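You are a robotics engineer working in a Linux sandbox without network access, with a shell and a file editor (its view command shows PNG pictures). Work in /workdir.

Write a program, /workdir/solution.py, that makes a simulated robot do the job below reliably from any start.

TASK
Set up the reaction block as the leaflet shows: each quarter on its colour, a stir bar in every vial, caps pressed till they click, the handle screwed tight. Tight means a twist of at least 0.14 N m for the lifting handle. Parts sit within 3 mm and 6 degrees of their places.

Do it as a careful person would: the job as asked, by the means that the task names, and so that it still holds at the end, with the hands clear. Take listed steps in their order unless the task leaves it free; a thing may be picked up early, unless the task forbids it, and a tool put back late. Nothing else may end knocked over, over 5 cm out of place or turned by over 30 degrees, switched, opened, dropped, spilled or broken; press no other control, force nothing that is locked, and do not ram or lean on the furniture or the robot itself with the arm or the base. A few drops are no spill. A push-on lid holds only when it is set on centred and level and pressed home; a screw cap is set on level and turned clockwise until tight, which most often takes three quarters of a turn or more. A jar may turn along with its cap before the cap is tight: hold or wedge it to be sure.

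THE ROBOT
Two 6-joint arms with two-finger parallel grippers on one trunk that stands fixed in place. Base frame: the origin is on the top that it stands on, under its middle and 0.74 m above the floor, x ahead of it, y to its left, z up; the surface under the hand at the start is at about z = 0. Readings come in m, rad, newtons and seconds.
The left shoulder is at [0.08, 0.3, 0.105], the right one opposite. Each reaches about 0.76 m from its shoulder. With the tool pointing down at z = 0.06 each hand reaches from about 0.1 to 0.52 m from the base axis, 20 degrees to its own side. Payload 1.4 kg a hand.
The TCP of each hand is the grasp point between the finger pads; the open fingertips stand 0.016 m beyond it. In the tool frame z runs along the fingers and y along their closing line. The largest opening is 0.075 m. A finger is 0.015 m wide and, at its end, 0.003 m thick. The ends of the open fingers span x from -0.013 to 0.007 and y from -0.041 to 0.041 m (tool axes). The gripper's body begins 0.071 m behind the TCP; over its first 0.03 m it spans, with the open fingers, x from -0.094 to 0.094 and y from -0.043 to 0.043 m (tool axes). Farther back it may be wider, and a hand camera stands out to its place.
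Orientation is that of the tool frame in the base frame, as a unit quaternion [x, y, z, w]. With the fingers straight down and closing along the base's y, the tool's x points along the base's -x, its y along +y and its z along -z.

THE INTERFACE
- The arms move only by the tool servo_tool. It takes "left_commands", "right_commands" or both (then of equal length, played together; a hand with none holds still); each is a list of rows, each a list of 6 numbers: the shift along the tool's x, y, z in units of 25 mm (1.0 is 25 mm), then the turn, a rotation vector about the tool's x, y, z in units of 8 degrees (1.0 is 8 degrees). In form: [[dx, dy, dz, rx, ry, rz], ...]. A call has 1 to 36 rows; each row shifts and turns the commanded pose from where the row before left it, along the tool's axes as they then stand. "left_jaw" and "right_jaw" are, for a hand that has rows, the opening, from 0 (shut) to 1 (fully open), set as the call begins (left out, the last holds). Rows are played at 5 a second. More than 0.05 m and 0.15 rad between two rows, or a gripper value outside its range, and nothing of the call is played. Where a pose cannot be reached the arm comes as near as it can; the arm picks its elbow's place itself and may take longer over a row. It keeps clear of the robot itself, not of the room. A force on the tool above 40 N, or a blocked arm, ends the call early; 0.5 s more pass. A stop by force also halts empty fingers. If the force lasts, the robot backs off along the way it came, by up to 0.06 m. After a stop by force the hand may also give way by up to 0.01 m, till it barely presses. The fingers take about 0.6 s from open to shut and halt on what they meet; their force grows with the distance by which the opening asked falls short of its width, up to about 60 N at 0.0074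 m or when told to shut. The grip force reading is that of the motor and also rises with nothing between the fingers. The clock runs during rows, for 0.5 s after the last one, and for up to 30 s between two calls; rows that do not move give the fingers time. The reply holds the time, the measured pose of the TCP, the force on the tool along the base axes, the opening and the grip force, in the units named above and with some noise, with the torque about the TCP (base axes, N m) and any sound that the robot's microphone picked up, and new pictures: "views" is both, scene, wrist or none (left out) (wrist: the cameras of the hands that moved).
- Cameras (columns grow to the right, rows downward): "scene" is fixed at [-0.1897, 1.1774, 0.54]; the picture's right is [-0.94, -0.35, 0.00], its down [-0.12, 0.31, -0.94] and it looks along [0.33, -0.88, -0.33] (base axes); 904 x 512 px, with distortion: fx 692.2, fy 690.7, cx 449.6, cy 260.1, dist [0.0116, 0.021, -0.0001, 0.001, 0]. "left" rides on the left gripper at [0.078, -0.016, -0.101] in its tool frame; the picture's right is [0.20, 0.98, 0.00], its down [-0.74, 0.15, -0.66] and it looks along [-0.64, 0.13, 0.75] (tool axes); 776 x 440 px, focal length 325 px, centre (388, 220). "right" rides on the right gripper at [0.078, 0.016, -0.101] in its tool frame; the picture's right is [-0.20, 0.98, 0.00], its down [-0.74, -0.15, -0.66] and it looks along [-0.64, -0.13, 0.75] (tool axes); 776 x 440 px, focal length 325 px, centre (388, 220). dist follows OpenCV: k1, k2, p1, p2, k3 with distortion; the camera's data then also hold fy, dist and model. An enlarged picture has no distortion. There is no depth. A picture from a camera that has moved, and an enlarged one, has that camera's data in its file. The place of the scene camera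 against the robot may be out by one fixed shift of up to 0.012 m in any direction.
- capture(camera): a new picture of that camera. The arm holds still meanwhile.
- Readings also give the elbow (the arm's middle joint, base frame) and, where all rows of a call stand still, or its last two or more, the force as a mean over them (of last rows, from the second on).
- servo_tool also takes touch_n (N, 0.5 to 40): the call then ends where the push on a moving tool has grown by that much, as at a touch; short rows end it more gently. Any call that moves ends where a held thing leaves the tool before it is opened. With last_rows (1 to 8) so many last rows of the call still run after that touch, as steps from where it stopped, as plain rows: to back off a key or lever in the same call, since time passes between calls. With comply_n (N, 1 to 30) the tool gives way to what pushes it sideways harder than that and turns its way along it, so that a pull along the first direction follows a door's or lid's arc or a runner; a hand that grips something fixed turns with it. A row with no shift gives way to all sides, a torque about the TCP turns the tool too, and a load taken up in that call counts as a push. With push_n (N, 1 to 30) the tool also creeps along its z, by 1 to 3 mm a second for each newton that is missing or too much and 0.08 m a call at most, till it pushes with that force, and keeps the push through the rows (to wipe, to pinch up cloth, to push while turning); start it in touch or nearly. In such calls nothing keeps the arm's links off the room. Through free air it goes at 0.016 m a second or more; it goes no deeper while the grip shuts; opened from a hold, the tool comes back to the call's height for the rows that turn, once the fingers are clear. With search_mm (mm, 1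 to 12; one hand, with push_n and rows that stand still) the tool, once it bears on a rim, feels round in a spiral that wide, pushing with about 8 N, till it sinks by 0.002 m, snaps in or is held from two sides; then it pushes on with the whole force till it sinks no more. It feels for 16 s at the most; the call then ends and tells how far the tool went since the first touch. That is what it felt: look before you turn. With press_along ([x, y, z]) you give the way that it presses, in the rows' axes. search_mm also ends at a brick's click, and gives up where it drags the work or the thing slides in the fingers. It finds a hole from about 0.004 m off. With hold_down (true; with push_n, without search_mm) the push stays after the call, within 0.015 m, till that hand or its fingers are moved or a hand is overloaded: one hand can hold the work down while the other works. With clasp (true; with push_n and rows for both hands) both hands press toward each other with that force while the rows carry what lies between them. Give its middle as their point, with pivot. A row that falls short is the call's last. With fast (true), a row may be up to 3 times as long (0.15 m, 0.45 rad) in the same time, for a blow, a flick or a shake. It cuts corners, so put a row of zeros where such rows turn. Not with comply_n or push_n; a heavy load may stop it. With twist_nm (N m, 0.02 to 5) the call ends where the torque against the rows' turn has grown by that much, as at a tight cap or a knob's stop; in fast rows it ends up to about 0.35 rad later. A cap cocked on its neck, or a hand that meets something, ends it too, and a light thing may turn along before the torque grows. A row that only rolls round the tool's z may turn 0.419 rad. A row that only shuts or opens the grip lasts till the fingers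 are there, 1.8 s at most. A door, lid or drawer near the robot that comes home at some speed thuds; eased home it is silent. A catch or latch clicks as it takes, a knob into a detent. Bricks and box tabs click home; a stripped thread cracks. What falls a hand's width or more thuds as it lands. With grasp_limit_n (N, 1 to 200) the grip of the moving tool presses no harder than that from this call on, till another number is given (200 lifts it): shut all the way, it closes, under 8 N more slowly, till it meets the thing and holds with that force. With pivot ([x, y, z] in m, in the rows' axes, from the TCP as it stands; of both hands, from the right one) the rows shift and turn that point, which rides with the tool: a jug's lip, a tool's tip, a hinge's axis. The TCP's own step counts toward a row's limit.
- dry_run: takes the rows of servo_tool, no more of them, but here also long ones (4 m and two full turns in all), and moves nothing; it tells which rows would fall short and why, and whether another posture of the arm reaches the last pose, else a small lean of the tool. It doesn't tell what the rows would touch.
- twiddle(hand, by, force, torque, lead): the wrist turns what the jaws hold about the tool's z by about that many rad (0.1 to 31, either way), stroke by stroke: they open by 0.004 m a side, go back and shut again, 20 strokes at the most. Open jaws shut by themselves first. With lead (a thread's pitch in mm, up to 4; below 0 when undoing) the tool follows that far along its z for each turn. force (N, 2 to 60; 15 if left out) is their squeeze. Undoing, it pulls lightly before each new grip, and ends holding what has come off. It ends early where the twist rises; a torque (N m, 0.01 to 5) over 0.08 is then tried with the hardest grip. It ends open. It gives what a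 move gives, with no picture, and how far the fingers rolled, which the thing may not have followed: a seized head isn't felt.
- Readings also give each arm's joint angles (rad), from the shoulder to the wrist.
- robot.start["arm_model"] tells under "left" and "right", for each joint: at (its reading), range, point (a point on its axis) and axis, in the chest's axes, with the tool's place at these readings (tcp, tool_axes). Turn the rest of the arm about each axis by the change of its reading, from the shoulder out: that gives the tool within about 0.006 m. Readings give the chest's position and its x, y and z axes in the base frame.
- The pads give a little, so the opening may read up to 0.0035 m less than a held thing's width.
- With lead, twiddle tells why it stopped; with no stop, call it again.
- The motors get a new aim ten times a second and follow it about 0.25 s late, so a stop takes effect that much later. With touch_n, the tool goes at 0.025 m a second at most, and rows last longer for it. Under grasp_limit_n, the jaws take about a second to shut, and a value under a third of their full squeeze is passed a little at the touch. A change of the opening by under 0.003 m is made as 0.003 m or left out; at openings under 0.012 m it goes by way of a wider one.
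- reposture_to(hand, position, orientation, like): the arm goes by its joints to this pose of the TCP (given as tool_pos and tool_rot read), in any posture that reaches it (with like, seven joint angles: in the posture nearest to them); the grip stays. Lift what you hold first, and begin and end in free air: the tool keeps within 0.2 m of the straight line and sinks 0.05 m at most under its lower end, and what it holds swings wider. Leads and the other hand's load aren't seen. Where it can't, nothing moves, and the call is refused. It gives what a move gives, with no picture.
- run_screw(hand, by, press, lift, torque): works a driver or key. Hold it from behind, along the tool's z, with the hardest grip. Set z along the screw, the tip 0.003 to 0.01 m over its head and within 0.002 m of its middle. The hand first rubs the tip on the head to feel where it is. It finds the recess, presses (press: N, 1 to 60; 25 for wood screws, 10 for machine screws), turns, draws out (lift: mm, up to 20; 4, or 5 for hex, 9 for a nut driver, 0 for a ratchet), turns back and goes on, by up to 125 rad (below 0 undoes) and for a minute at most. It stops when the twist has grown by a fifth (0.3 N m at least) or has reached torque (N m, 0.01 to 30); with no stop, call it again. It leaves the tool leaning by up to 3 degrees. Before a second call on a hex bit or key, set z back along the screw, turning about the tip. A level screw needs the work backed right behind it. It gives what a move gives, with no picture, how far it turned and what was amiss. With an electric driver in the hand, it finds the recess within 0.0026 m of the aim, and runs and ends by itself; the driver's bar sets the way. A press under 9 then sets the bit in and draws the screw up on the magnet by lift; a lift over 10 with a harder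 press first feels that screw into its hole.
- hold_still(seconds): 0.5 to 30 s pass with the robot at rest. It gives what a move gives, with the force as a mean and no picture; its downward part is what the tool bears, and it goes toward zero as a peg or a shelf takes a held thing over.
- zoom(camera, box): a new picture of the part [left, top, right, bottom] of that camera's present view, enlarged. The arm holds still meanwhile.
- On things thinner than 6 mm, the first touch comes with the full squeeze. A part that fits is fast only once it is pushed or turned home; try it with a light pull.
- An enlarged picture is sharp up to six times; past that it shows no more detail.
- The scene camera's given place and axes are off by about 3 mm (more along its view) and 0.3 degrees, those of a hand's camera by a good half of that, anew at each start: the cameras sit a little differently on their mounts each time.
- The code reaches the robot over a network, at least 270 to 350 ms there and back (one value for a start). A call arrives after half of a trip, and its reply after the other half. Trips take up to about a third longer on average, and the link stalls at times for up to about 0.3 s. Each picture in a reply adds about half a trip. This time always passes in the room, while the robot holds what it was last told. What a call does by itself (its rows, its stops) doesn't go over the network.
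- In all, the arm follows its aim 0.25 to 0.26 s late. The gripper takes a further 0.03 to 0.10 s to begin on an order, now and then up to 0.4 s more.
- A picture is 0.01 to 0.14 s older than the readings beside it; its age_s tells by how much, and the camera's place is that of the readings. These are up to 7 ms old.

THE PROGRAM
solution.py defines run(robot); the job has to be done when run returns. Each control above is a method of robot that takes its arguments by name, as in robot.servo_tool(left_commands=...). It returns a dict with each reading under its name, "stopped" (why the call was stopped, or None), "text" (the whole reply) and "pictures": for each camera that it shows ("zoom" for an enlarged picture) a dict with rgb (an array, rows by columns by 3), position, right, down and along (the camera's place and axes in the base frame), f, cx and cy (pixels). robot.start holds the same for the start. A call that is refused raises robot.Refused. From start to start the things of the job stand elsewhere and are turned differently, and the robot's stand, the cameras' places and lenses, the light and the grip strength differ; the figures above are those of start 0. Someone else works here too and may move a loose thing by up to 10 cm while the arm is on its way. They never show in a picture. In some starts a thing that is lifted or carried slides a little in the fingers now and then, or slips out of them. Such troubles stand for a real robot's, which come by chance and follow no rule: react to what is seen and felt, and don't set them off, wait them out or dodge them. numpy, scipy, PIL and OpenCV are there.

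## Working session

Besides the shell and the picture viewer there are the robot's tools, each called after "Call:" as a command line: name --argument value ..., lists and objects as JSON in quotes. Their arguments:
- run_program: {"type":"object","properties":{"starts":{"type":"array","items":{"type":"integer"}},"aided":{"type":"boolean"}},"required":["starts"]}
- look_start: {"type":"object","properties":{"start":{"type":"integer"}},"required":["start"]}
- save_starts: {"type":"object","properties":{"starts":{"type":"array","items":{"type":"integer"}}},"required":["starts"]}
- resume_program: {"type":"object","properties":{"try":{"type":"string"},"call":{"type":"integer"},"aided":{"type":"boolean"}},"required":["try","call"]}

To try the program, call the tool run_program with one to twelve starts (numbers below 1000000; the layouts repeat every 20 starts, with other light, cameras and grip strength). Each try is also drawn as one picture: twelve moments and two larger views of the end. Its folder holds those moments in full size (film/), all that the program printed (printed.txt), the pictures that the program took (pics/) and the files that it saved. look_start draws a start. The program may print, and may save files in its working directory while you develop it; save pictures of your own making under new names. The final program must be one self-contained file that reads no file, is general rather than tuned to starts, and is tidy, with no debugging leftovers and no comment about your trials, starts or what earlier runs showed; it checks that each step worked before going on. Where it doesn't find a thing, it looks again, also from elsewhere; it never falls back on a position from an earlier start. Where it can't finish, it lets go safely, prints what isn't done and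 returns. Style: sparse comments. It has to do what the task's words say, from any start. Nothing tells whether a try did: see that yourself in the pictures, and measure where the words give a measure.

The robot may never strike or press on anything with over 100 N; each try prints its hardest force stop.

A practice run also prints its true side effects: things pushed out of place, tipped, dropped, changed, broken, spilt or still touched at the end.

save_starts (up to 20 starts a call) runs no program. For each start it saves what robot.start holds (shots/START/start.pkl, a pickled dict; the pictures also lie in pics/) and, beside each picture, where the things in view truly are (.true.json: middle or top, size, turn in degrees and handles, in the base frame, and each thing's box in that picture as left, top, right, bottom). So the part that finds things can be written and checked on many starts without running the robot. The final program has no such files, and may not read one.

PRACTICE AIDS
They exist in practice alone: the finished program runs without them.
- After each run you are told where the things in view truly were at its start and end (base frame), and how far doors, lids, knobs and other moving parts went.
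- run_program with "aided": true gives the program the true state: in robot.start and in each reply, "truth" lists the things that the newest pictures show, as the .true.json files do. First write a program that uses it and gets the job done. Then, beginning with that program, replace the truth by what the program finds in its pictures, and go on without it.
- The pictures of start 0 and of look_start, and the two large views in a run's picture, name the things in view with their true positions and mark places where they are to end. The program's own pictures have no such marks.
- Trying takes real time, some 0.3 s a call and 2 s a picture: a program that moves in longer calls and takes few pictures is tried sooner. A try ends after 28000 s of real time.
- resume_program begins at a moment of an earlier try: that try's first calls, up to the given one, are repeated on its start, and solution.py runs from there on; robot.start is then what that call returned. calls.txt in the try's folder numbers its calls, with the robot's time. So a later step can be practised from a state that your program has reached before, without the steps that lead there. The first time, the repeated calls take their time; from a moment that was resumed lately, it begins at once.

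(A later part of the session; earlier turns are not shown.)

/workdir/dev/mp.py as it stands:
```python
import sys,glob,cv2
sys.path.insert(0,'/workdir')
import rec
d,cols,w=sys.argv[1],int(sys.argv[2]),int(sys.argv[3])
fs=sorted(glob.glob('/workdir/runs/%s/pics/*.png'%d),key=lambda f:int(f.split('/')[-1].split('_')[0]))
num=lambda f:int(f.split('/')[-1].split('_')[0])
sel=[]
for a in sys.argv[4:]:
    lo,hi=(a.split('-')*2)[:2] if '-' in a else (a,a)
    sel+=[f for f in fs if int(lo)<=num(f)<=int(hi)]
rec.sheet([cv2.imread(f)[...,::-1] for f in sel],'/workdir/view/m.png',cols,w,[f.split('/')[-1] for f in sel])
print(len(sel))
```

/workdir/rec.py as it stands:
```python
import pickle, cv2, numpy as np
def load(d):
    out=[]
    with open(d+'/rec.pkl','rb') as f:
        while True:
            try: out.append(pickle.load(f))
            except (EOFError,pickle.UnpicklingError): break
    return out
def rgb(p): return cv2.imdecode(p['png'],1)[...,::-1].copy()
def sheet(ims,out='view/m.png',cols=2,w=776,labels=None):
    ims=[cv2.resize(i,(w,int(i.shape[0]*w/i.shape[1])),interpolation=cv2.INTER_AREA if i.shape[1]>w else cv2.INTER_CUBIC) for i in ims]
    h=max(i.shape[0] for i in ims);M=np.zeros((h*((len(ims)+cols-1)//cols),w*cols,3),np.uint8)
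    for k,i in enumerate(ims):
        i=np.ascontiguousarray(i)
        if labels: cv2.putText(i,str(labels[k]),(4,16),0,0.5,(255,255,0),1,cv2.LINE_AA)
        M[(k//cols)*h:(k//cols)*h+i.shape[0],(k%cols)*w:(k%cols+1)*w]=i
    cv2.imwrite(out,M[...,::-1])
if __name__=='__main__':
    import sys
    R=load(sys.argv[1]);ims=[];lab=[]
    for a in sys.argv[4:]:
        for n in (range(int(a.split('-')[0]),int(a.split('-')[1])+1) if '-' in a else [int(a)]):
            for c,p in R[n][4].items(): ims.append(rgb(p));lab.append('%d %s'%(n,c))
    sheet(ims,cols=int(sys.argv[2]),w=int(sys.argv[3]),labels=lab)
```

View /workdir/view/m1.png

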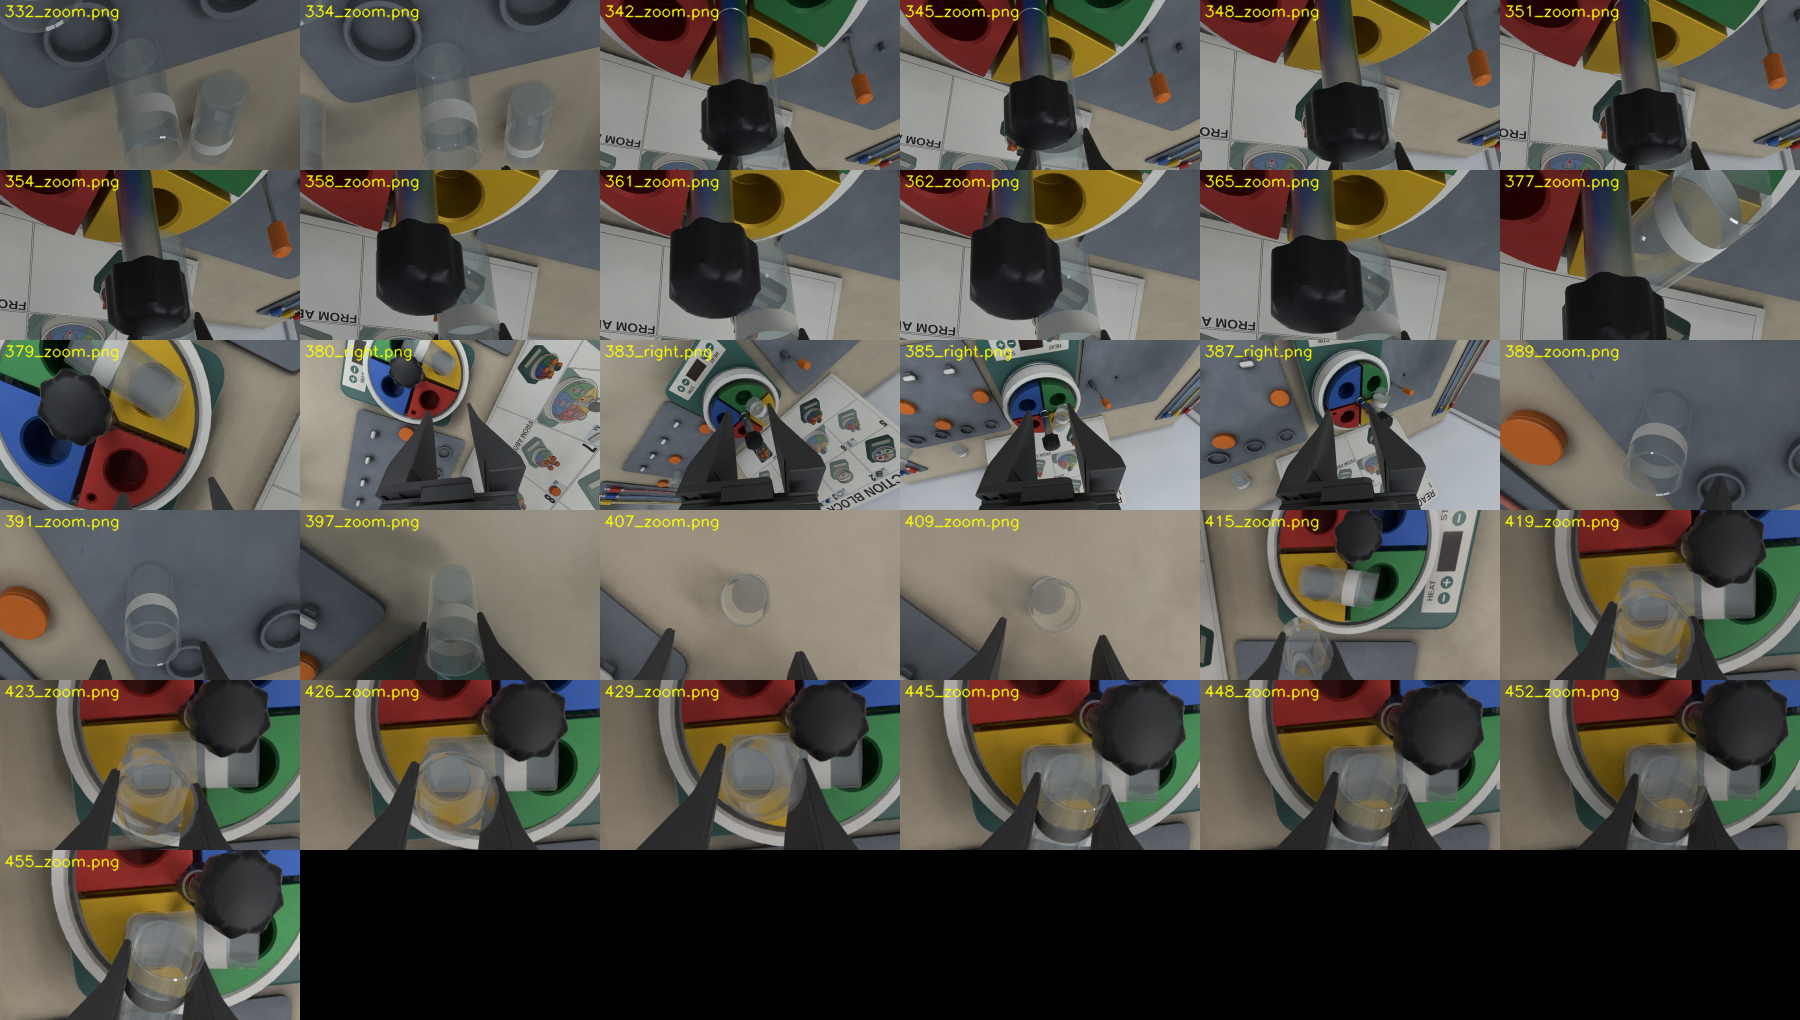

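View /workdir/view/m.png

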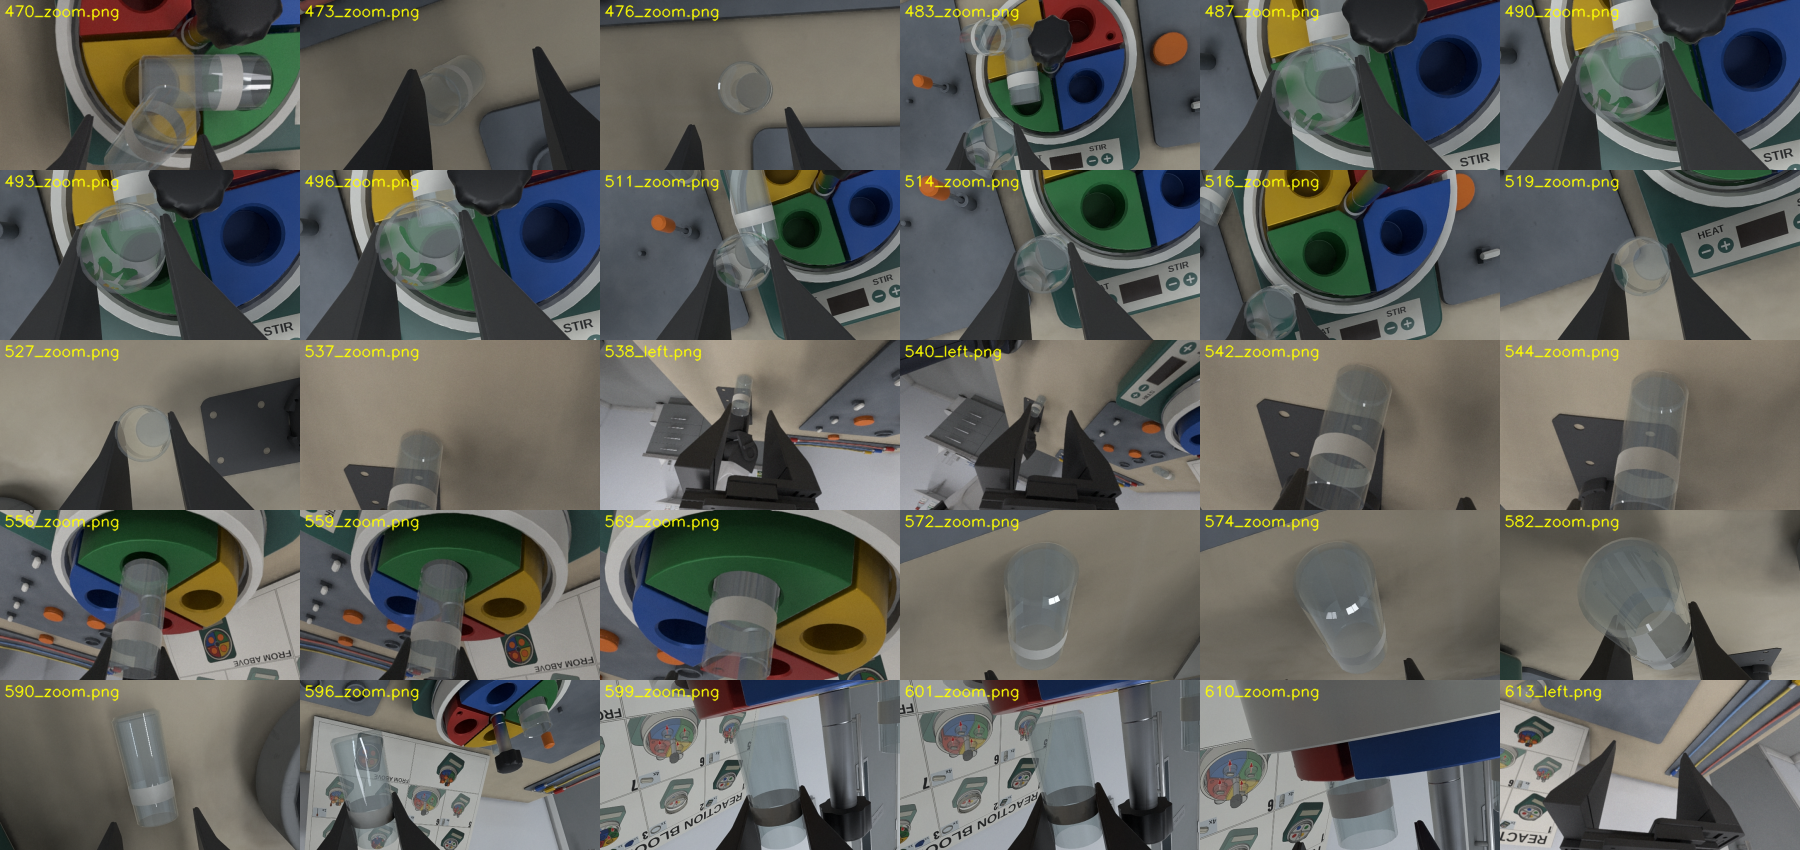

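```bash
cd /workdir && python3 dev/mp.py 022_start73 6 300 290-435 && cp view/m.png view/m1.png && python3 dev/mp.py 022_start73 6 300 442-656
```

```text
33
42
```

View /workdir/view/m1.png

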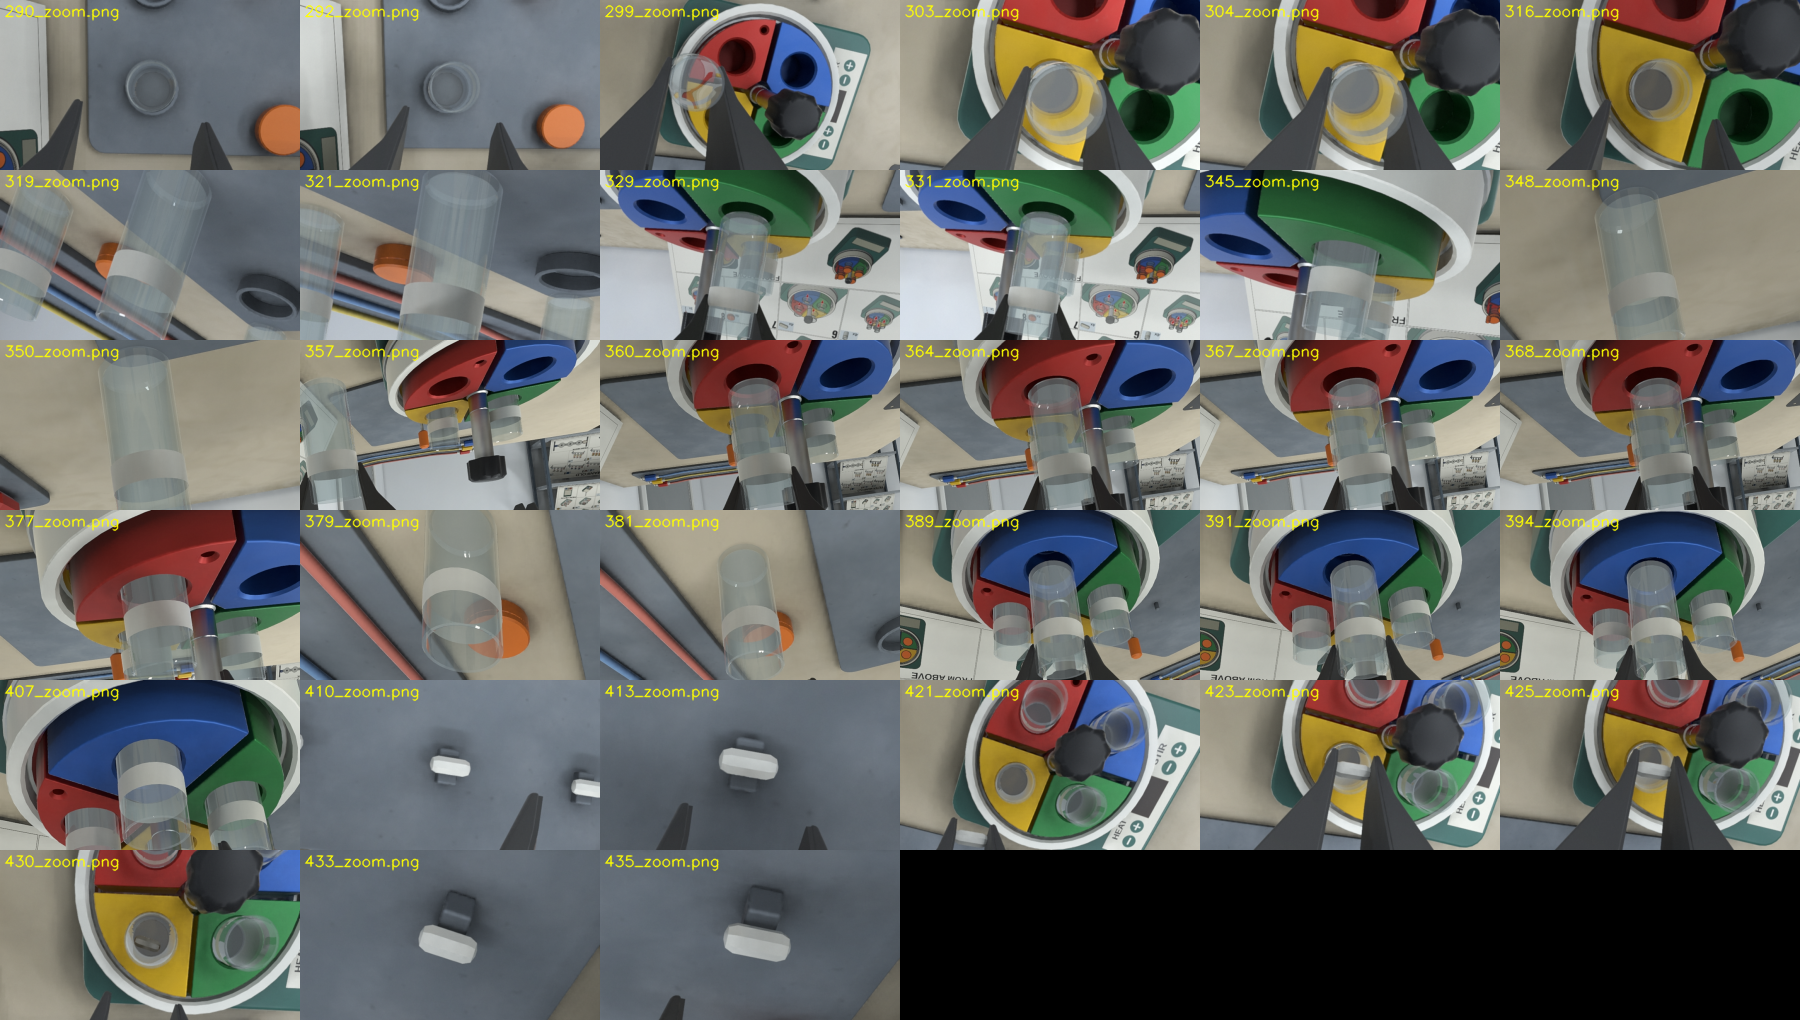

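View /workdir/view/m.png

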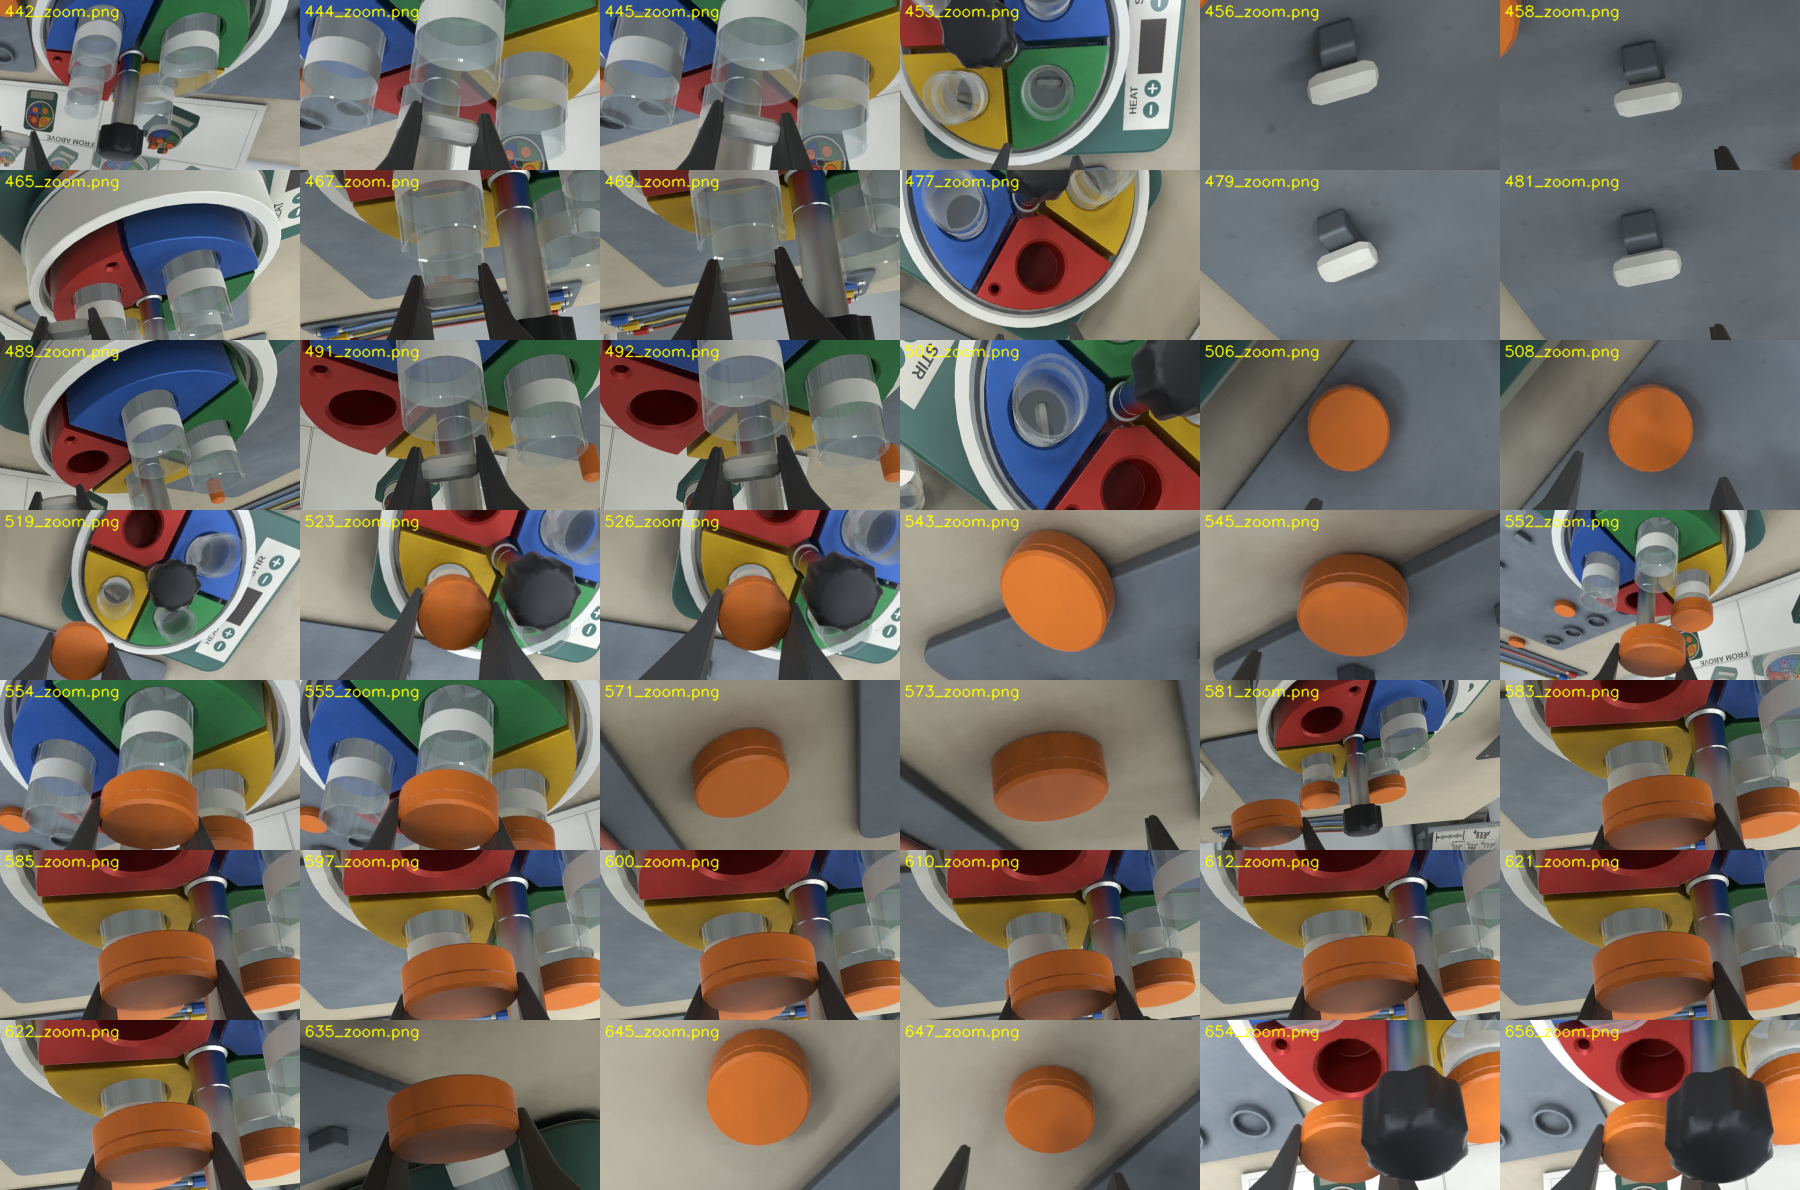

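```bash
cd /workdir && sed -n 463,480p runs/022_start73/calls.txt | tr '\n' ';'; python3 dev/mp.py 022_start73 2 900 467 469 477 503 ; cat runs/022_start73/pics/469_zoom.json; cat runs/022_start73/pics/477_zoom.json
```

```text
463 1020.2 s servo_tool;464 1022.1 s servo_tool;465 1032.2 s servo_tool;466 1035.0 s servo_tool;467 1035.3 s zoom;468 1038.1 s servo_tool;469 1039.4 s servo_tool;470 1040.6 s servo_tool;471 1041.0 s zoom;472 1043.1 s servo_tool;473 1044.3 s servo_tool;474 1044.7 s zoom;475 1046.7 s servo_tool;476 1048.0 s servo_tool;477 1049.2 s servo_tool;478 1050.5 s servo_tool;479 1051.8 s servo_tool;480 1053.5 s servo_tool;4
{"position": [0.3325, -0.0332, 0.1962], "right": [-0.9741, 0.1907, 0.1214], "down": [0.1572, 0.1857, 0.9699], "along": [0.1624, 0.9639, -0.2109], "f": 1193.3, "cx": 375.2, "cy": 399.7, "age_s": 0.021}{"position": [0.339, 0.0899, 0.3009], "right": [0.9037, 0.4184, 0.0913], "down": [0.3637, -0.8624, 0.3521], "along": [0.226, -0.2849, -0.9315], "f": 825.3, "cx": 347.4, "cy": 535.7, "age_s": 0.045}
```

View /workdir/view/m.png

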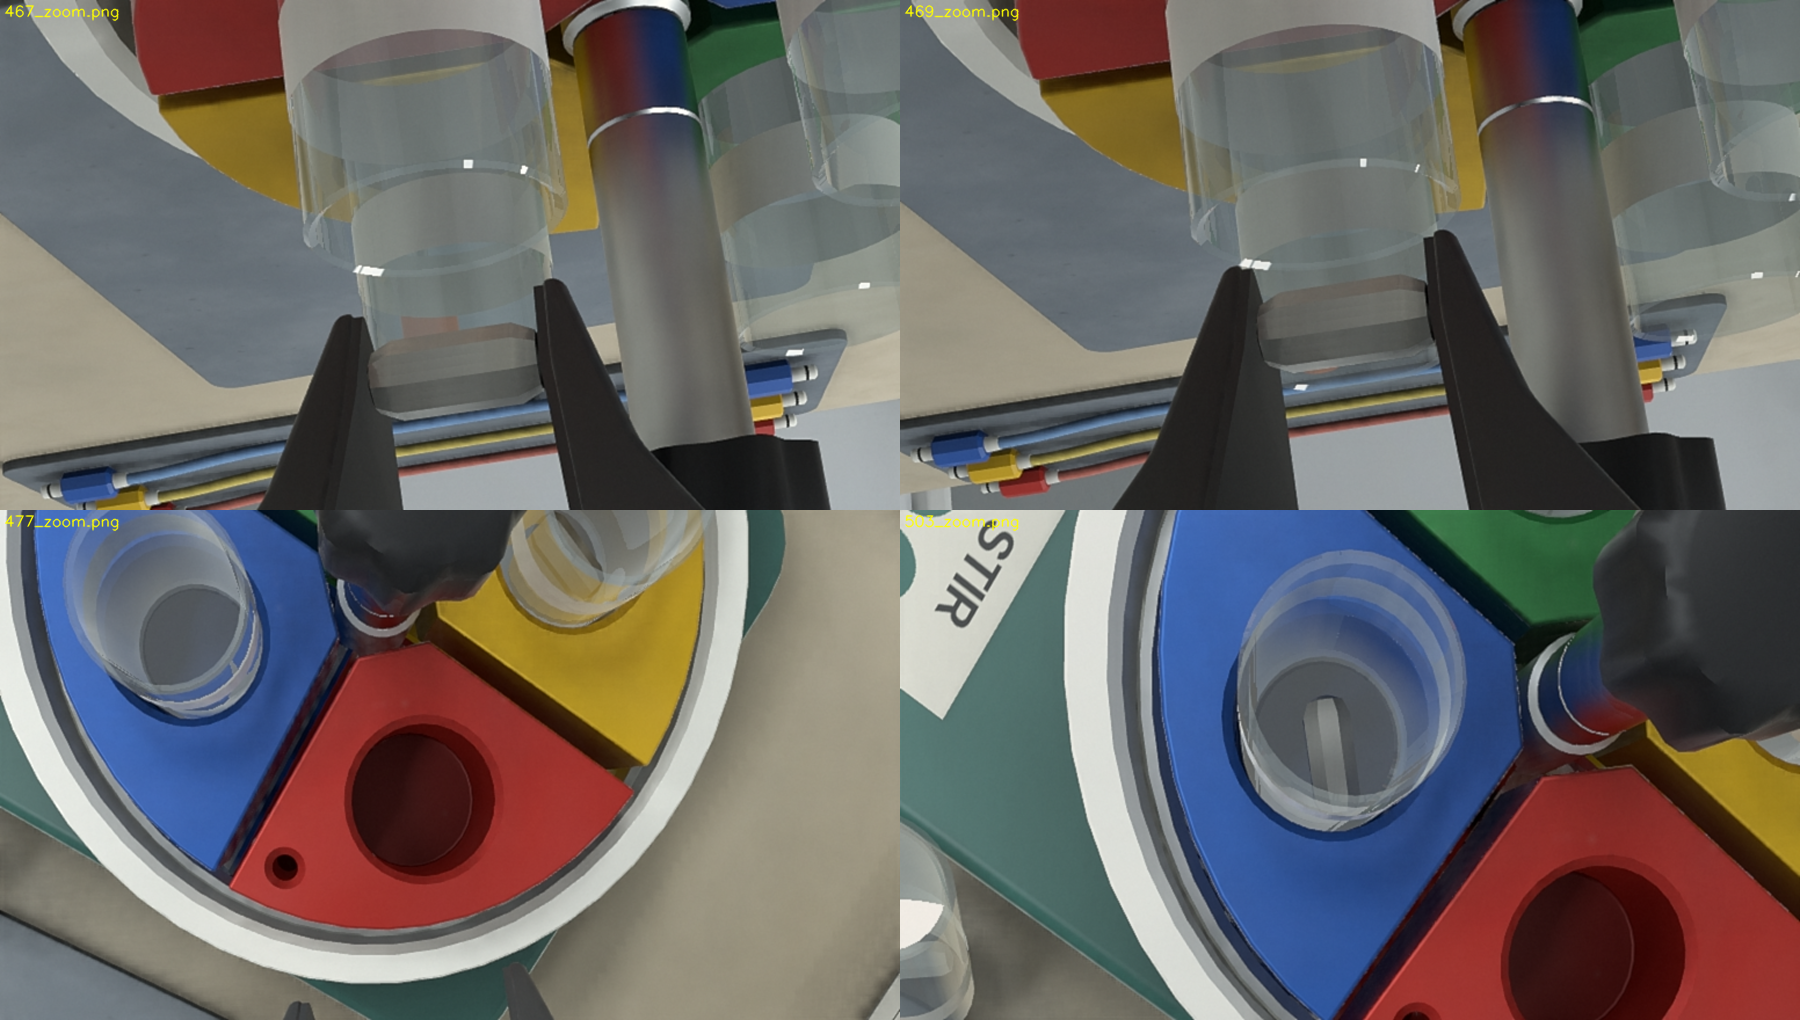

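```bash
cd /workdir && cat src/i_plan.py src/h_cell.py
```

```text
HOVER, RELAY = 0.04, 2.0
PAD = np.array([[FINGER_EDGE, -0.01], [FINGER_EDGE, 0.016], [-0.005, 0.016], [-0.027, -0.01]])
PAD = np.vstack([np.linspace(a, b, 40) for a, b in zip(PAD, PAD[1:])])


class Grip:
    """The tool's pose in a part's frame. Early is how far above its seat the part has to be let go."""

    def __init__(self, point, closing, tilt, pad, width, slack, cost, early=0.0, straight_up=False):
        R = about(2, closing - np.pi / 2) @ about(1, -tilt) @ np.diag([-1.0, 1, -1])
        self.T = pose(point - R @ [pad[0], 0, pad[1]], R)
        self.width, self.opening, self.early = width, width + 2 * slack, early
        self.cost = cost + 0.3 * min(abs(tilt / (30 * DEG)), 2.3) ** 2
        self.back = EZ if straight_up else -R[:, 2]

    def moved_to(self, T, R=np.eye(3)):
        grip = copy.copy(self)
        grip.T, grip.back = T, R @ self.back
        return grip


def all_round(point, axes, width, reach=0.008):
    """Grips from every side that close along the y of these axes."""
    grip = Grip(0 * EZ, np.pi / 2, 0, (0.001, reach), width, 0.0075, 1.2)
    return [grip.moved_to(pose(point, R) @ grip.T, R) for R in axes @ about(1, np.arange(0, 360, 15) * DEG)]


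def round_grip(low, tilt, width, slack, cost=0.0, early=0.0):
    """Across the part's axis, with the pads reaching down to the height low."""
    pad = 0.001 + 0.005 * np.clip(tilt / (25 * DEG), -1, 1), 0.016 - 0.01 * ramp(abs(tilt), 30 * DEG, 70 * DEG)
    return Grip(EZ * low, np.pi / 2, tilt, pad, width, slack, cost, early)


def wall_grip(way, flip, tilt, inner, outer, top, depth, slack, cost=0.0, early=0.0):
    """From above, with one finger in a round hole and the other outside its wall."""
    R = about(2, tilt)[:2, :2]
    across, down = (PAD @ R.T).T
    across = across[down > down.max() - depth]
    inner = np.sqrt(inner ** 2 - np.ptp(across) ** 2 / 4)
    pad = np.array([(across.min() + across.max()) / 2, down.max() - depth]) @ R
    point = heading(np.array(way)) * (inner + outer) / 2 + EZ * top
    return Grip(point, way + flip * np.pi, tilt, pad, outer - inner, slack, cost, early, True)


@functools.lru_cache(None)
def grips(shape, tumbled=False):
    tilts = lambda low, high: np.arange(low, high + 1, 7.5) * DEG
    across = lambda z, *sizes: all_round(z * EZ, np.eye(3), *sizes) * tumbled
    if isinstance(shape, Ring):
        return [wall_grip(0.0, flip, t, shape.inner, shape.outer, shape.height, 0.015, 0.008, early=0.007)
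                for flip in (0, 1) for t in tilts(0, 45)]
    if isinstance(shape, Quarter):
        walls = [wall_grip(way * DEG, flip, t, shape.bore, 0.024, shape.height, depth, 0.005, ramp(t, 15 * DEG, 0), early)
                 for way, depth, early in ((0, 0.0115, 0.002), (135, 0.015, 0), (-135, 0.015, 0)) for flip in (0, 1) for t in tilts(0, 45)]
        flats = [all_round([0.0001, side * 0.006, 0.017], about(2, (side * 45 + flip) * DEG), 0.057, 0.007)
                 for side in (-1, 1) for flip in (-90, 90)]
        faces = [all_round([x, y, 0.017], about(0, flip * DEG), 0.0336)
                 for x, y in ((-0.018, 0), (0.006, 0.024), (0.006, -0.024)) for flip in (-90, 90)]
        return walls + sum(flats + faces, []) * tumbled
    if isinstance(shape, Handle):
        return [round_grip(0.055, t, 0.028, 0.0075) for t in tilts(-30, 90)] + across(0.065, 0.028)
    if isinstance(shape, Probe):
        return [round_grip(0.077, t, 0.013, 0.008) for t in tilts(-30, 90)] + across(0.087, 0.013, 0.012)
    if isinstance(shape, Vial):
        standing = [round_grip(low, t, 0.0272, 0.007, cost, max(0.0, 0.035 - low))
                    for low, cost in ((0.044, 0.15), (0.035, 0), (0.024, 0.8)) for t in tilts(-45, 60)]
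        return standing + [Grip(EZ * z, np.pi / 2, t, (0.001, reach), 0.0272, 0.007, cost)
                           for z, reach, cost in ((0.043, 0.0065, -0.5), (0.039, 0.011, 0.3), (0.014, 0.008, 1.0))
                           for t in np.r_[tilts(52.5, 135), -tilts(45, 135)]]
    if isinstance(shape, Cap):
        return [round_grip(low, t, 0.0338, 0.006, cost + 0.4 * (t / (20 * DEG) - 0.5) ** 2)
                for low, cost in ((0.0025, 0), (0.005, 1.0)) for t in tilts(-52.5, 60)] + across(0.006, 0.0338, 0.012)
    return [Grip(-0.0045 * EZ, closing, t, (0.001 + 0.004 * np.clip(t / (25 * DEG), -1, 1), 0.016), width, 0.005, cost)
            for closing, width, cost in ((np.pi / 2, 0.018, 0), (0, 0.0072, 0.8)) for t in tilts(-37.5, 45)]


def alike(shape, T):
    """All poses in which the part looks the same as at T."""
    if not shape.symmetric:
        return T @ spins(180 if isinstance(shape, Bar) else 360)
    if abs(T[2, 2]) > 0.5:
        return T @ spins(10)
    side = unit(np.cross(T[:3, 2], EZ))
    rolls = np.array([-30, -20, -10, 0, 10, 20, 30]) * DEG
    return pose(T[:3, 3], np.c_[np.cross(side, T[:3, 2]), side, T[:3, 2]]) @ pose(R=about(2, np.r_[rolls, rolls + np.pi]))


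def underside(shape, T):
    """How low the fingers may go beside the part. A stir bar may lie on a small block."""
    low = put(T, skin(shape))[:, 2].min()
    return low - (0.008 if low > 0.009 else 0.003) * isinstance(shape, Bar)


class Station:
    """Where a part is taken or left: poses that are all as good, and how far it must rise to be free of the place.
    A part that is let go aslant settles at the station after."""

    def __init__(self, shape, poses, rise=0.03, final=False, skip=(), after=None):
        self.poses, self.rise, self.final, self.skip, self.after = poses, rise, final, skip, after or self
        self.floor = 0.0 if final or underside(shape, poses[0]) > 0.03 else underside(shape, poses[0])


def source(part):
    if part.astray():
        station = part.tried.station()
        rise = station.rise - (part.T - part.tried.T)[2, 3].clip(0, 0.008)
        return Station(part.shape, alike(part.shape, part.T), rise, False, station.skip)
    return Station(part.shape, alike(part.shape, part.T), 0.036)


def rate(room, arm, part, station, options):
    """For each grip, the cost of its best use at the station, and the part's pose for that."""
    G, back = np.array([g.T for g in options]), np.array([g.back for g in options])
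    opening, width, early = np.array([(g.opening, g.width, g.early * station.final) for g in options]).T
    tools = shifted(station.poses[:, None] @ G, early[:, None] * EZ)
    back = back @ np.swapaxes(station.poses[:, :3, :3], 1, 2)
    up = np.broadcast_to((station.rise - early)[:, None] * EZ, back.shape)
    q = np.array([inverse(arm.base, shifted(tools, d)) for d in (0, back * HOVER / 2, back * HOVER, up / 2, up)])
    free = arm.leeway(q).min(0)
    tips = tools[..., 2, 3] - abs(tools[..., 2, 1]) * (opening / 2 + 0.003) + (tools[..., 2, [0, 2]] @ PAD[::13].T).min(-1)
    cost = ramp(free, 0.25, 0) ** 2 + 0.25 * abs(q[0, ..., 4]) + 0.1 * abs(q[0, ..., 5]) + 0.3 * ramp(q[2, ..., 2], 1.2, 0.75)
    cost += arm.wariness(tools)
    cost[(free < 0) | (tips < station.floor + 0.0003) | (tools[..., 2, 2] > -0.25)] = np.inf
    cost[cost > np.sort(cost, 0)[min(13, len(cost) - 1)]] = np.inf
    clear = np.where(np.isfinite(cost), FAR, 0)
    for rows, gaps in (([0], opening), ([1, 2], opening), ([3, 4], width)):
        i, k = np.nonzero(clear > 0.001)
        if len(i):
            here = room.clearance(arm, q[rows][:, i, k], gaps[k], skip=(part, *station.skip), floor=station.floor - 0.012)
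            clear[i, k] = np.minimum(clear[i, k], here.min(0))
    cost += np.where(clear > 0.001, 2 * ramp(clear, 0.012, 0) ** 2, np.inf)
    i, k = np.nonzero(np.isfinite(cost))
    if len(i) and not station.final:
        low, dip = room.stoop(arm, q[0, i, k], opening[k])
        cost[i, k] += np.where(low > station.floor, 1.5 * dip, np.inf)
    elif len(i):
        eyes = (forward(arm.base, q[4, i, k]) @ arm.mount)[:, :3, 3]
        cost[i, k] += room.dimness(eyes, station.poses[i, :3, 3] + station.rise * EZ, (part, *station.skip))
    return cost.min(0), station.poses[cost.argmin(0)]


class Move:
    """One arm takes the part with one grip, at the pose seen as source, and leaves it at the station."""

    def __init__(self, cost, arm, grip, source, station):
        self.cost, self.arm, self.grip, self.source, self.station = cost, arm, grip, source, station


def laid(shape, tilt, spin):
    """The part lying on the ground with its middle over the origin."""
    R = about(1, tilt * DEG) @ about(2, spin * DEG)
    return pose(-(R @ shape.middle) * [1, 1, 0] - (skin(shape) @ R[2]).min() * EZ, R)


def tipped(shape, place, tilt, spin, settled):
    start, end = laid(shape, tilt, spin), laid(shape, settled, spin)
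    edge = skin(shape)[put(start, skin(shape))[:, 2].argmin()]
    after = Station(shape, alike(shape, place @ shifted(end, put(start - end, edge) * EX)))
    return Station(shape, alike(shape, place @ start), after=after if settled != tilt else None)


def rests(shape, spots, tilt):
    """Stations at which a part can be left on the way: upright, or else tipped by up to that tilt."""
    if tilt:
        ways = shape.tips + [(t, spin, t) for t, spin in shape.lies if t > 45]
        return [tipped(shape, pose(p) @ S, *way) for p in spots[:2] for S in spins(45) for way in ways if way[0] <= tilt]
    if shape.symmetric:
        poses = [] if isinstance(shape, Probe) else pose(spots)
    else:
        turns = spins(30, 180) @ pose(EZ * Bar.thick) if isinstance(shape, Bar) else spins(20)
        poses = [pose(p) @ S for p in spots[:8 if isinstance(shape, Bar) else 3] for S in turns]
    return [Station(shape, alike(shape, T)) for T in poses]


def plan(room, parts, goal):
    """The first move of the cheapest way to bring one of the parts to the goal, if need be by putting it down between."""
    shape, tumbled = parts[0].shape, any(p.T[2, 2] < 0.8 for p in parts)
    options = grips(shape, tumbled)
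    own = np.tile([g.cost for g in options], 2)

    def costs(part, station):
        cost, poses = zip(*(rate(room, arm, part, station, options) for arm in room.arms))
        return np.concatenate(cost), np.concatenate(poses)

    takes = []
    for part in parts:
        cost, poses = costs(part, source(part))
        takes.append((part, cost + own, poses))
    onward = [(costs(None, goal)[0], goal)]

    def best():
        total, part, k, poses, station = min((((cost + rest).min(), part, (cost + rest).argmin(), poses, station)
                                              for part, cost, poses in takes for rest, station in onward), key=lambda c: c[0])
        return part, Move(total, room.arms[k // len(options)], options[k % len(options)], poses[k], station)

    for tilt, enough in ((0, RELAY + 1), (180 if tumbled else 20, 3 * RELAY + 1)):
        if best()[1].cost < enough:
            break
        stops = rests(shape, room.free_spots(parts), tilt)
        rated = {s: costs(parts[0] if len(parts) == 1 else None, s)[0] for s in {*stops, *(s.after for s in stops)}}
        for _ in range(2):
            rest = own + np.min([cost for cost, _ in onward], 0)
            onward += [(rated[s] + RELAY + (rated[s.after] + rest).min(), s) for s in stops]
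    return best()


def quadrant(colour):
    return pose(R=about(2, QUADRANT[colour] + np.pi / 4)) @ pose([PITCH_CIRCLE, 0, FLOOR])


class Seat:
    """Where a part belongs on the one below it, and how far above that the two first meet."""

    def __init__(self, shape, below, T, entry):
        self.shape, self.below, self.local, self.entry = shape, below, T, entry
        self.part = self.candidate = None

    @property
    def T(self):
        return self.below.part.T @ self.local

    def take(self, part):
        self.part, part.seat = part, self
        if not isinstance(part.shape, Bar):
            self.confine()

    def confine(self):
        """Keeps its part upright and within the play that it has there."""
        off = inv(self.T) @ self.part.T
        shift = off[:3, 3] * [1, 1, 0]
        spin = 0 if self.shape.symmetric else np.clip(yaw_of(off), -1.5 * DEG, 1.5 * DEG)
        self.part.T = self.T @ pose(shift * self.shape.play / max(norm(shift), self.shape.play), about(2, spin))
        self.part.doubt = doubts(0.6 * self.shape.play, 0.3 * DEG, 0.7 * DEG, 0.0003)

    def station(self):
        poses = self.T @ spins(10) if isinstance(self.shape, Bar) else alike(self.shape, self.T)
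        return Station(self.shape, poses, max(self.entry, 0.034 * isinstance(self.shape, Quarter)) + 0.006, True,
                       [self.below.part] * isinstance(self.below.shape, Vial))


def leaflet_steps(stirrer):
    holder = Seat(stirrer.shape, None, None, 0)
    holder.part, vial, bar, cap, foot = stirrer, Vial(), Bar(), Cap(), Quarter.height - Quarter.depth
    quarters = [Seat(Quarter(colour), holder, quadrant(colour), RIM - FLOOR) for colour in QUADRANT]
    vials = [Seat(vial, below, pose(foot * EZ), Quarter.depth) for below in quarters]
    return {"insulating ring": [Seat(Ring(), holder, pose(PLATE * EZ), RIM - PLATE)],
            "quarters": quarters,
            "lifting handle": [Seat(Handle(), holder, pose(POST * EZ), STUD - POST)],
            "vials": vials,
            "stir bars": [Seat(bar, below, pose((Vial.height + 0.0085) * EZ), 0.0) for below in vials],
            "caps": [Seat(cap, below, pose((Vial.height - 0.0078) * EZ), 0.0078) for below in vials],
            "temperature probe": [Seat(Probe(), quarters[3], pose([*Quarter.socket, foot]), Quarter.depth)]}


def hardest(room, seats):
    """The seat that would be hardest to get at once the others are taken."""
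    def cost(seat):
        room.fixtures, fixtures = room.fixtures + [Part(s.shape, s.T) for s in seats if s is not seat], room.fixtures
        options, station = grips(seat.shape), seat.station()
        costs = [(rate(room, arm, None, station, options)[0] + [g.cost for g in options]).min() for arm in room.arms]
        room.fixtures = fixtures
        return min(costs[0] + RELAY * (side < 0), costs[1] + RELAY * (side > 0))

    side = sum(p.T[1, 3] for p in room.parts if type(p.shape) is type(seats[0].shape) and not p.seat)
    return seats[0] if len(seats) == 1 else max(seats, key=cost)


# Places from which each hand looks over the table: radius, azimuth, height, tilt, roll.
SURVEY = [(0.3, -3, 0.19, 12, 0), (0.3, -45, 0.2, 14, 0), (0.17, -42, 0.18, 7, 0), (0.2, 0, 0.175, 4, 90), (0.16, 0, 0.175, 5, 0),
          (0.2, 25, 0.175, 4, -90), (0.3, 35, 0.19, 12, 0), (0.17, 50, 0.18, 7, 0)]
PARK = (0.2, 40, 0.21, 18, 0)


def stance(arm, r, azimuth, z, tilt, roll):
    p = arm.base + r * heading(np.array(arm.side * azimuth * DEG)) + z * EZ
    return inverse(arm.base, aimed(arm.base, p, tilt * DEG, arm.side * roll * DEG))


class Cell(Room):
    """The robot in its room: moving, looking, and learning its own errors."""

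    def __init__(self, robot):
        super().__init__()
        self.robot, self.stirrer, self.level, self.views, self.steps, self.clicks = robot, None, None, [], {}, 0
        self.arms = [Arm(self, "left"), Arm(self, "right")]

    def call(self, name, **arguments):
        try:
            reply = getattr(self.robot, name)(**arguments)
        except self.robot.Refused as refusal:
            raise Trouble(f"the robot refused: {refusal}")
        self.clicks += any(word in str(reply.get("heard")) for word in ("snap", "click"))
        if reply.get("heard"): log('HEARD', reply["heard"])
        if "left_tool_pos" in reply:
            for arm in self.arms:
                arm.read(reply)
        return reply

    def way(self, arm, goal, jaw):
        gap = max(arm.gap, jaw or 0)
        if arm.leeway(goal) < -0.05 or self.clearance(arm, goal, gap, load_of(arm)) < -0.004:
            raise Trouble("a place is out of reach")
        for other in self.arms:
            if other is not arm and self.stirrer and abs(other.angles - stance(other, *PARK))[0] > 0.3:
                self.park(other)
        path = self.route(arm, goal, gap)
        if path is None:
            raise Trouble("no clear way")
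        return path

    def move(self, arm, path, jaw=None):
        arm.follow(path, jaw=jaw)
        if norm(arm.tool[:3, 3] - forward(arm.base, path[-1])[:3, 3]) > 0.02:
            raise Trouble("the arm fell short")

    def withdraw(self, arm):
        """Takes the hand a little way into the open."""
        arm.follow(self.escape(arm, arm.angles, arm.gap, load_of(arm)), 0.015, free=False)

    def travel(self, arm, goal, jaw=None):
        self.move(arm, self.way(arm, goal, jaw), jaw)

    def park(self, arm):
        path = self.route(arm, stance(arm, *PARK), arm.gap)
        if path is None:
            raise Trouble("no clear way back")
        self.move(arm, path)

    def approach(self, arm, T, target, jaw=None):
        """Goes toward T, up to the last place at a safe distance that has the target in sight. Tells if there is one."""
        path = self.way(arm, inverse(arm.base, T), jaw)
        tools = forward(arm.base, path)
        Q = put(inv(tools @ arm.lens), target[None])[:, 0]
        seen = (abs(Q[:, 0]) < 0.9 * Q[:, 2]) & (Q[:, 1] > -0.55 * Q[:, 2]) & (Q[:, 1] < 0.15 * Q[:, 2])
        if jaw:
            x, y, z = np.linspace(arm.mount[:3, 3], put(inv(tools), target[None])[:, 0], 40).T
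            seen &= ~((x < FINGER_EDGE + 0.006) & (abs(abs(y) - jaw / 2 - 0.004) < 0.012) & (z < 0.022)).any(1)
        stops = np.flatnonzero(seen & (norm(tools[:, :3, 3] - T[:3, 3]) > 0.05) & (Q[:, 2] < 0.36))
        if len(stops):
            self.move(arm, path[:stops[-1] + 1], jaw)
        return len(stops) > 0

    def look(self, arm, points=None):
        """A picture from the hand, enlarged round the points if they are given."""
        if points is not None:
            f, cx, cy = arm.optics
            Q = put(inv(arm.tool @ arm.lens), points)
            uv, size = Q[:, :2] / np.maximum(Q[:, 2:], 0.01) * f + [cx, cy], 2 * np.array([cx, cy])
            low, high = np.clip(uv.min(0), 0, size), np.clip(uv.max(0), 0, size)
            span = size * max(((high - low) / size).max(), 0.2)
            if span[0] < 0.9 * size[0]:
                corner = np.clip((low + high - span) / 2, 0, size - span)
                box = [int(x) for x in np.r_[corner, corner + span]]
                return View(self.call("zoom", camera=arm.name, box=box)["pictures"]["zoom"], arm)
        return View(self.call("capture", camera=arm.name)["pictures"][arm.name], arm)

    def viewpoints(self, arm, target, distances, margin, floor=None, ahead=25 * DEG):
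        """Joint angles at which the hand's camera has the target well in sight, and the camera's places."""
        ways = grid(np.arange(0, 56, 5) * DEG, np.array([-105, -80, -40, 0, 40, 80, 105]) * DEG, np.array([-18, 0, 18]) * DEG, distances)
        tools = aimed(arm.base, target, *ways.T[:3])
        sight = arm.mount[:3, 3] + ways[:, 3:] * [-np.sin(ahead), 0.1 * arm.side, np.cos(ahead)]
        tools = shifted(tools, -np.einsum("nij,nj->ni", tools[:, :3, :3], sight))
        q, eyes = inverse(arm.base, tools), (tools @ arm.mount)[:, :3, 3]
        keep = (arm.leeway(q) > 0.02) & (unit(eyes - target)[:, 2] > 0.42)
        for gap in (0, OPEN):
            keep[keep] = self.clearance(arm, q[keep], gap, load_of(arm), floor=floor) >= margin
        return q[keep], eyes[keep]

    def look_down(self, arm, target, size, skip=()):
        """A picture of the target from as nearly straight above as the hand gets."""
        q, eyes = map(np.vstack, zip(*(self.viewpoints(arm, target, (0.19, 0.22, 0.26), 0.015, ahead=a * DEG) for a in (14, 21))))
        if not len(q):
            raise Trouble("no place to look from")
        cost = 3 * radius(unit(eyes - target)) + self.dimness(eyes, target + 0.04 * EZ, skip) + 0.08 * norm(q - arm.angles)
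        self.travel(arm, q[cost.argmin()])
        return self.look(arm, target + barrel(size, [0 * EZ, 0.06 * EZ]))

    def survey(self, aside):
        self.views = []
        for arm in self.arms:
            for r, azimuth, *rest in SURVEY:
                with contextlib.suppress(Trouble):
                    self.travel(arm, stance(arm, r, azimuth + aside, *rest), OPEN)
                    self.views.append(self.look(arm))

    def find_stirrer(self):
        for aside in (0, 14, -14):
            self.survey(aside)
            found = np.array([dots[0] for dots in map(find_dots, self.views) if dots])
            if len(found):
                break
        else:
            raise Trouble("the stirrer was not found")
        T = found[norm(found[:, None, :3, 3] - found[:, :3, 3]).sum(1).argmin()]
        self.stirrer = Part(Stirrer(), T, doubts(1e-7, 1e-7))
        self.parts.append(self.stirrer)

    def sight_holder(self, arm, sightings):
        """Measures the hand's camera against the holder from several postures. Tells whether these agree."""
        stirrer, tried, count = self.stirrer, [], 0
        while count < 5 and len(tried) < 10:
            middle = put(stirrer.T, EZ * FLOOR)
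            q, eyes = self.viewpoints(arm, middle, (0.22, 0.26, 0.3), 0.025, 0.1 if count else 0.135)
            if not len(q):
                break
            novelty = norm((q[:, None] - np.reshape(tried, (-1, 6))) * [1, 2, 2, 1, 1, 0.5]).min(1, initial=9)
            steep = unit(eyes - middle)[:, 2]
            tried.append(q[(novelty + steep if count else np.minimum(novelty, 0.5) + steep - abs(q[:, 4:]).sum(1)).argmax()])
            if self.route(arm, tried[-1], OPEN) is None:
                continue
            self.travel(arm, tried[-1])
            for points in [middle + barrel(0.075, [0 * EZ])][:count] + [None]:
                view = self.look(arm, points)
                if measure_camera(view, stirrer):
                    sightings.append(sighting(view, stirrer))
                    count += 1
                    misfit = calibrate(self.arms, stirrer, sightings)
                    log('cal', arm.name, stirrer.match, stirrer.points, misfit.max())
                    if misfit.max() > 9 and count > 1:
                        return False
                    break
        return count >= 3

    def learn_arms(self):
        for _ in range(4):
            sightings = []
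            if all(self.sight_holder(arm, sightings) for arm in self.arms):
                break
            for arm in self.arms:
                arm.params = MODEL_USUAL.copy()
            if sightings:
                arm, joints, seen, _ = sightings[-1]
                T = arm.true_pose(joints) @ arm.lens @ inv(seen)
                self.stirrer.T = pose(put(T, FLOOR * EZ) * [1, 1, 0], about(2, yaw_of(T)))
        else:
            raise Trouble("the holder could not be measured")
        for view in self.views:
            view.update()
```

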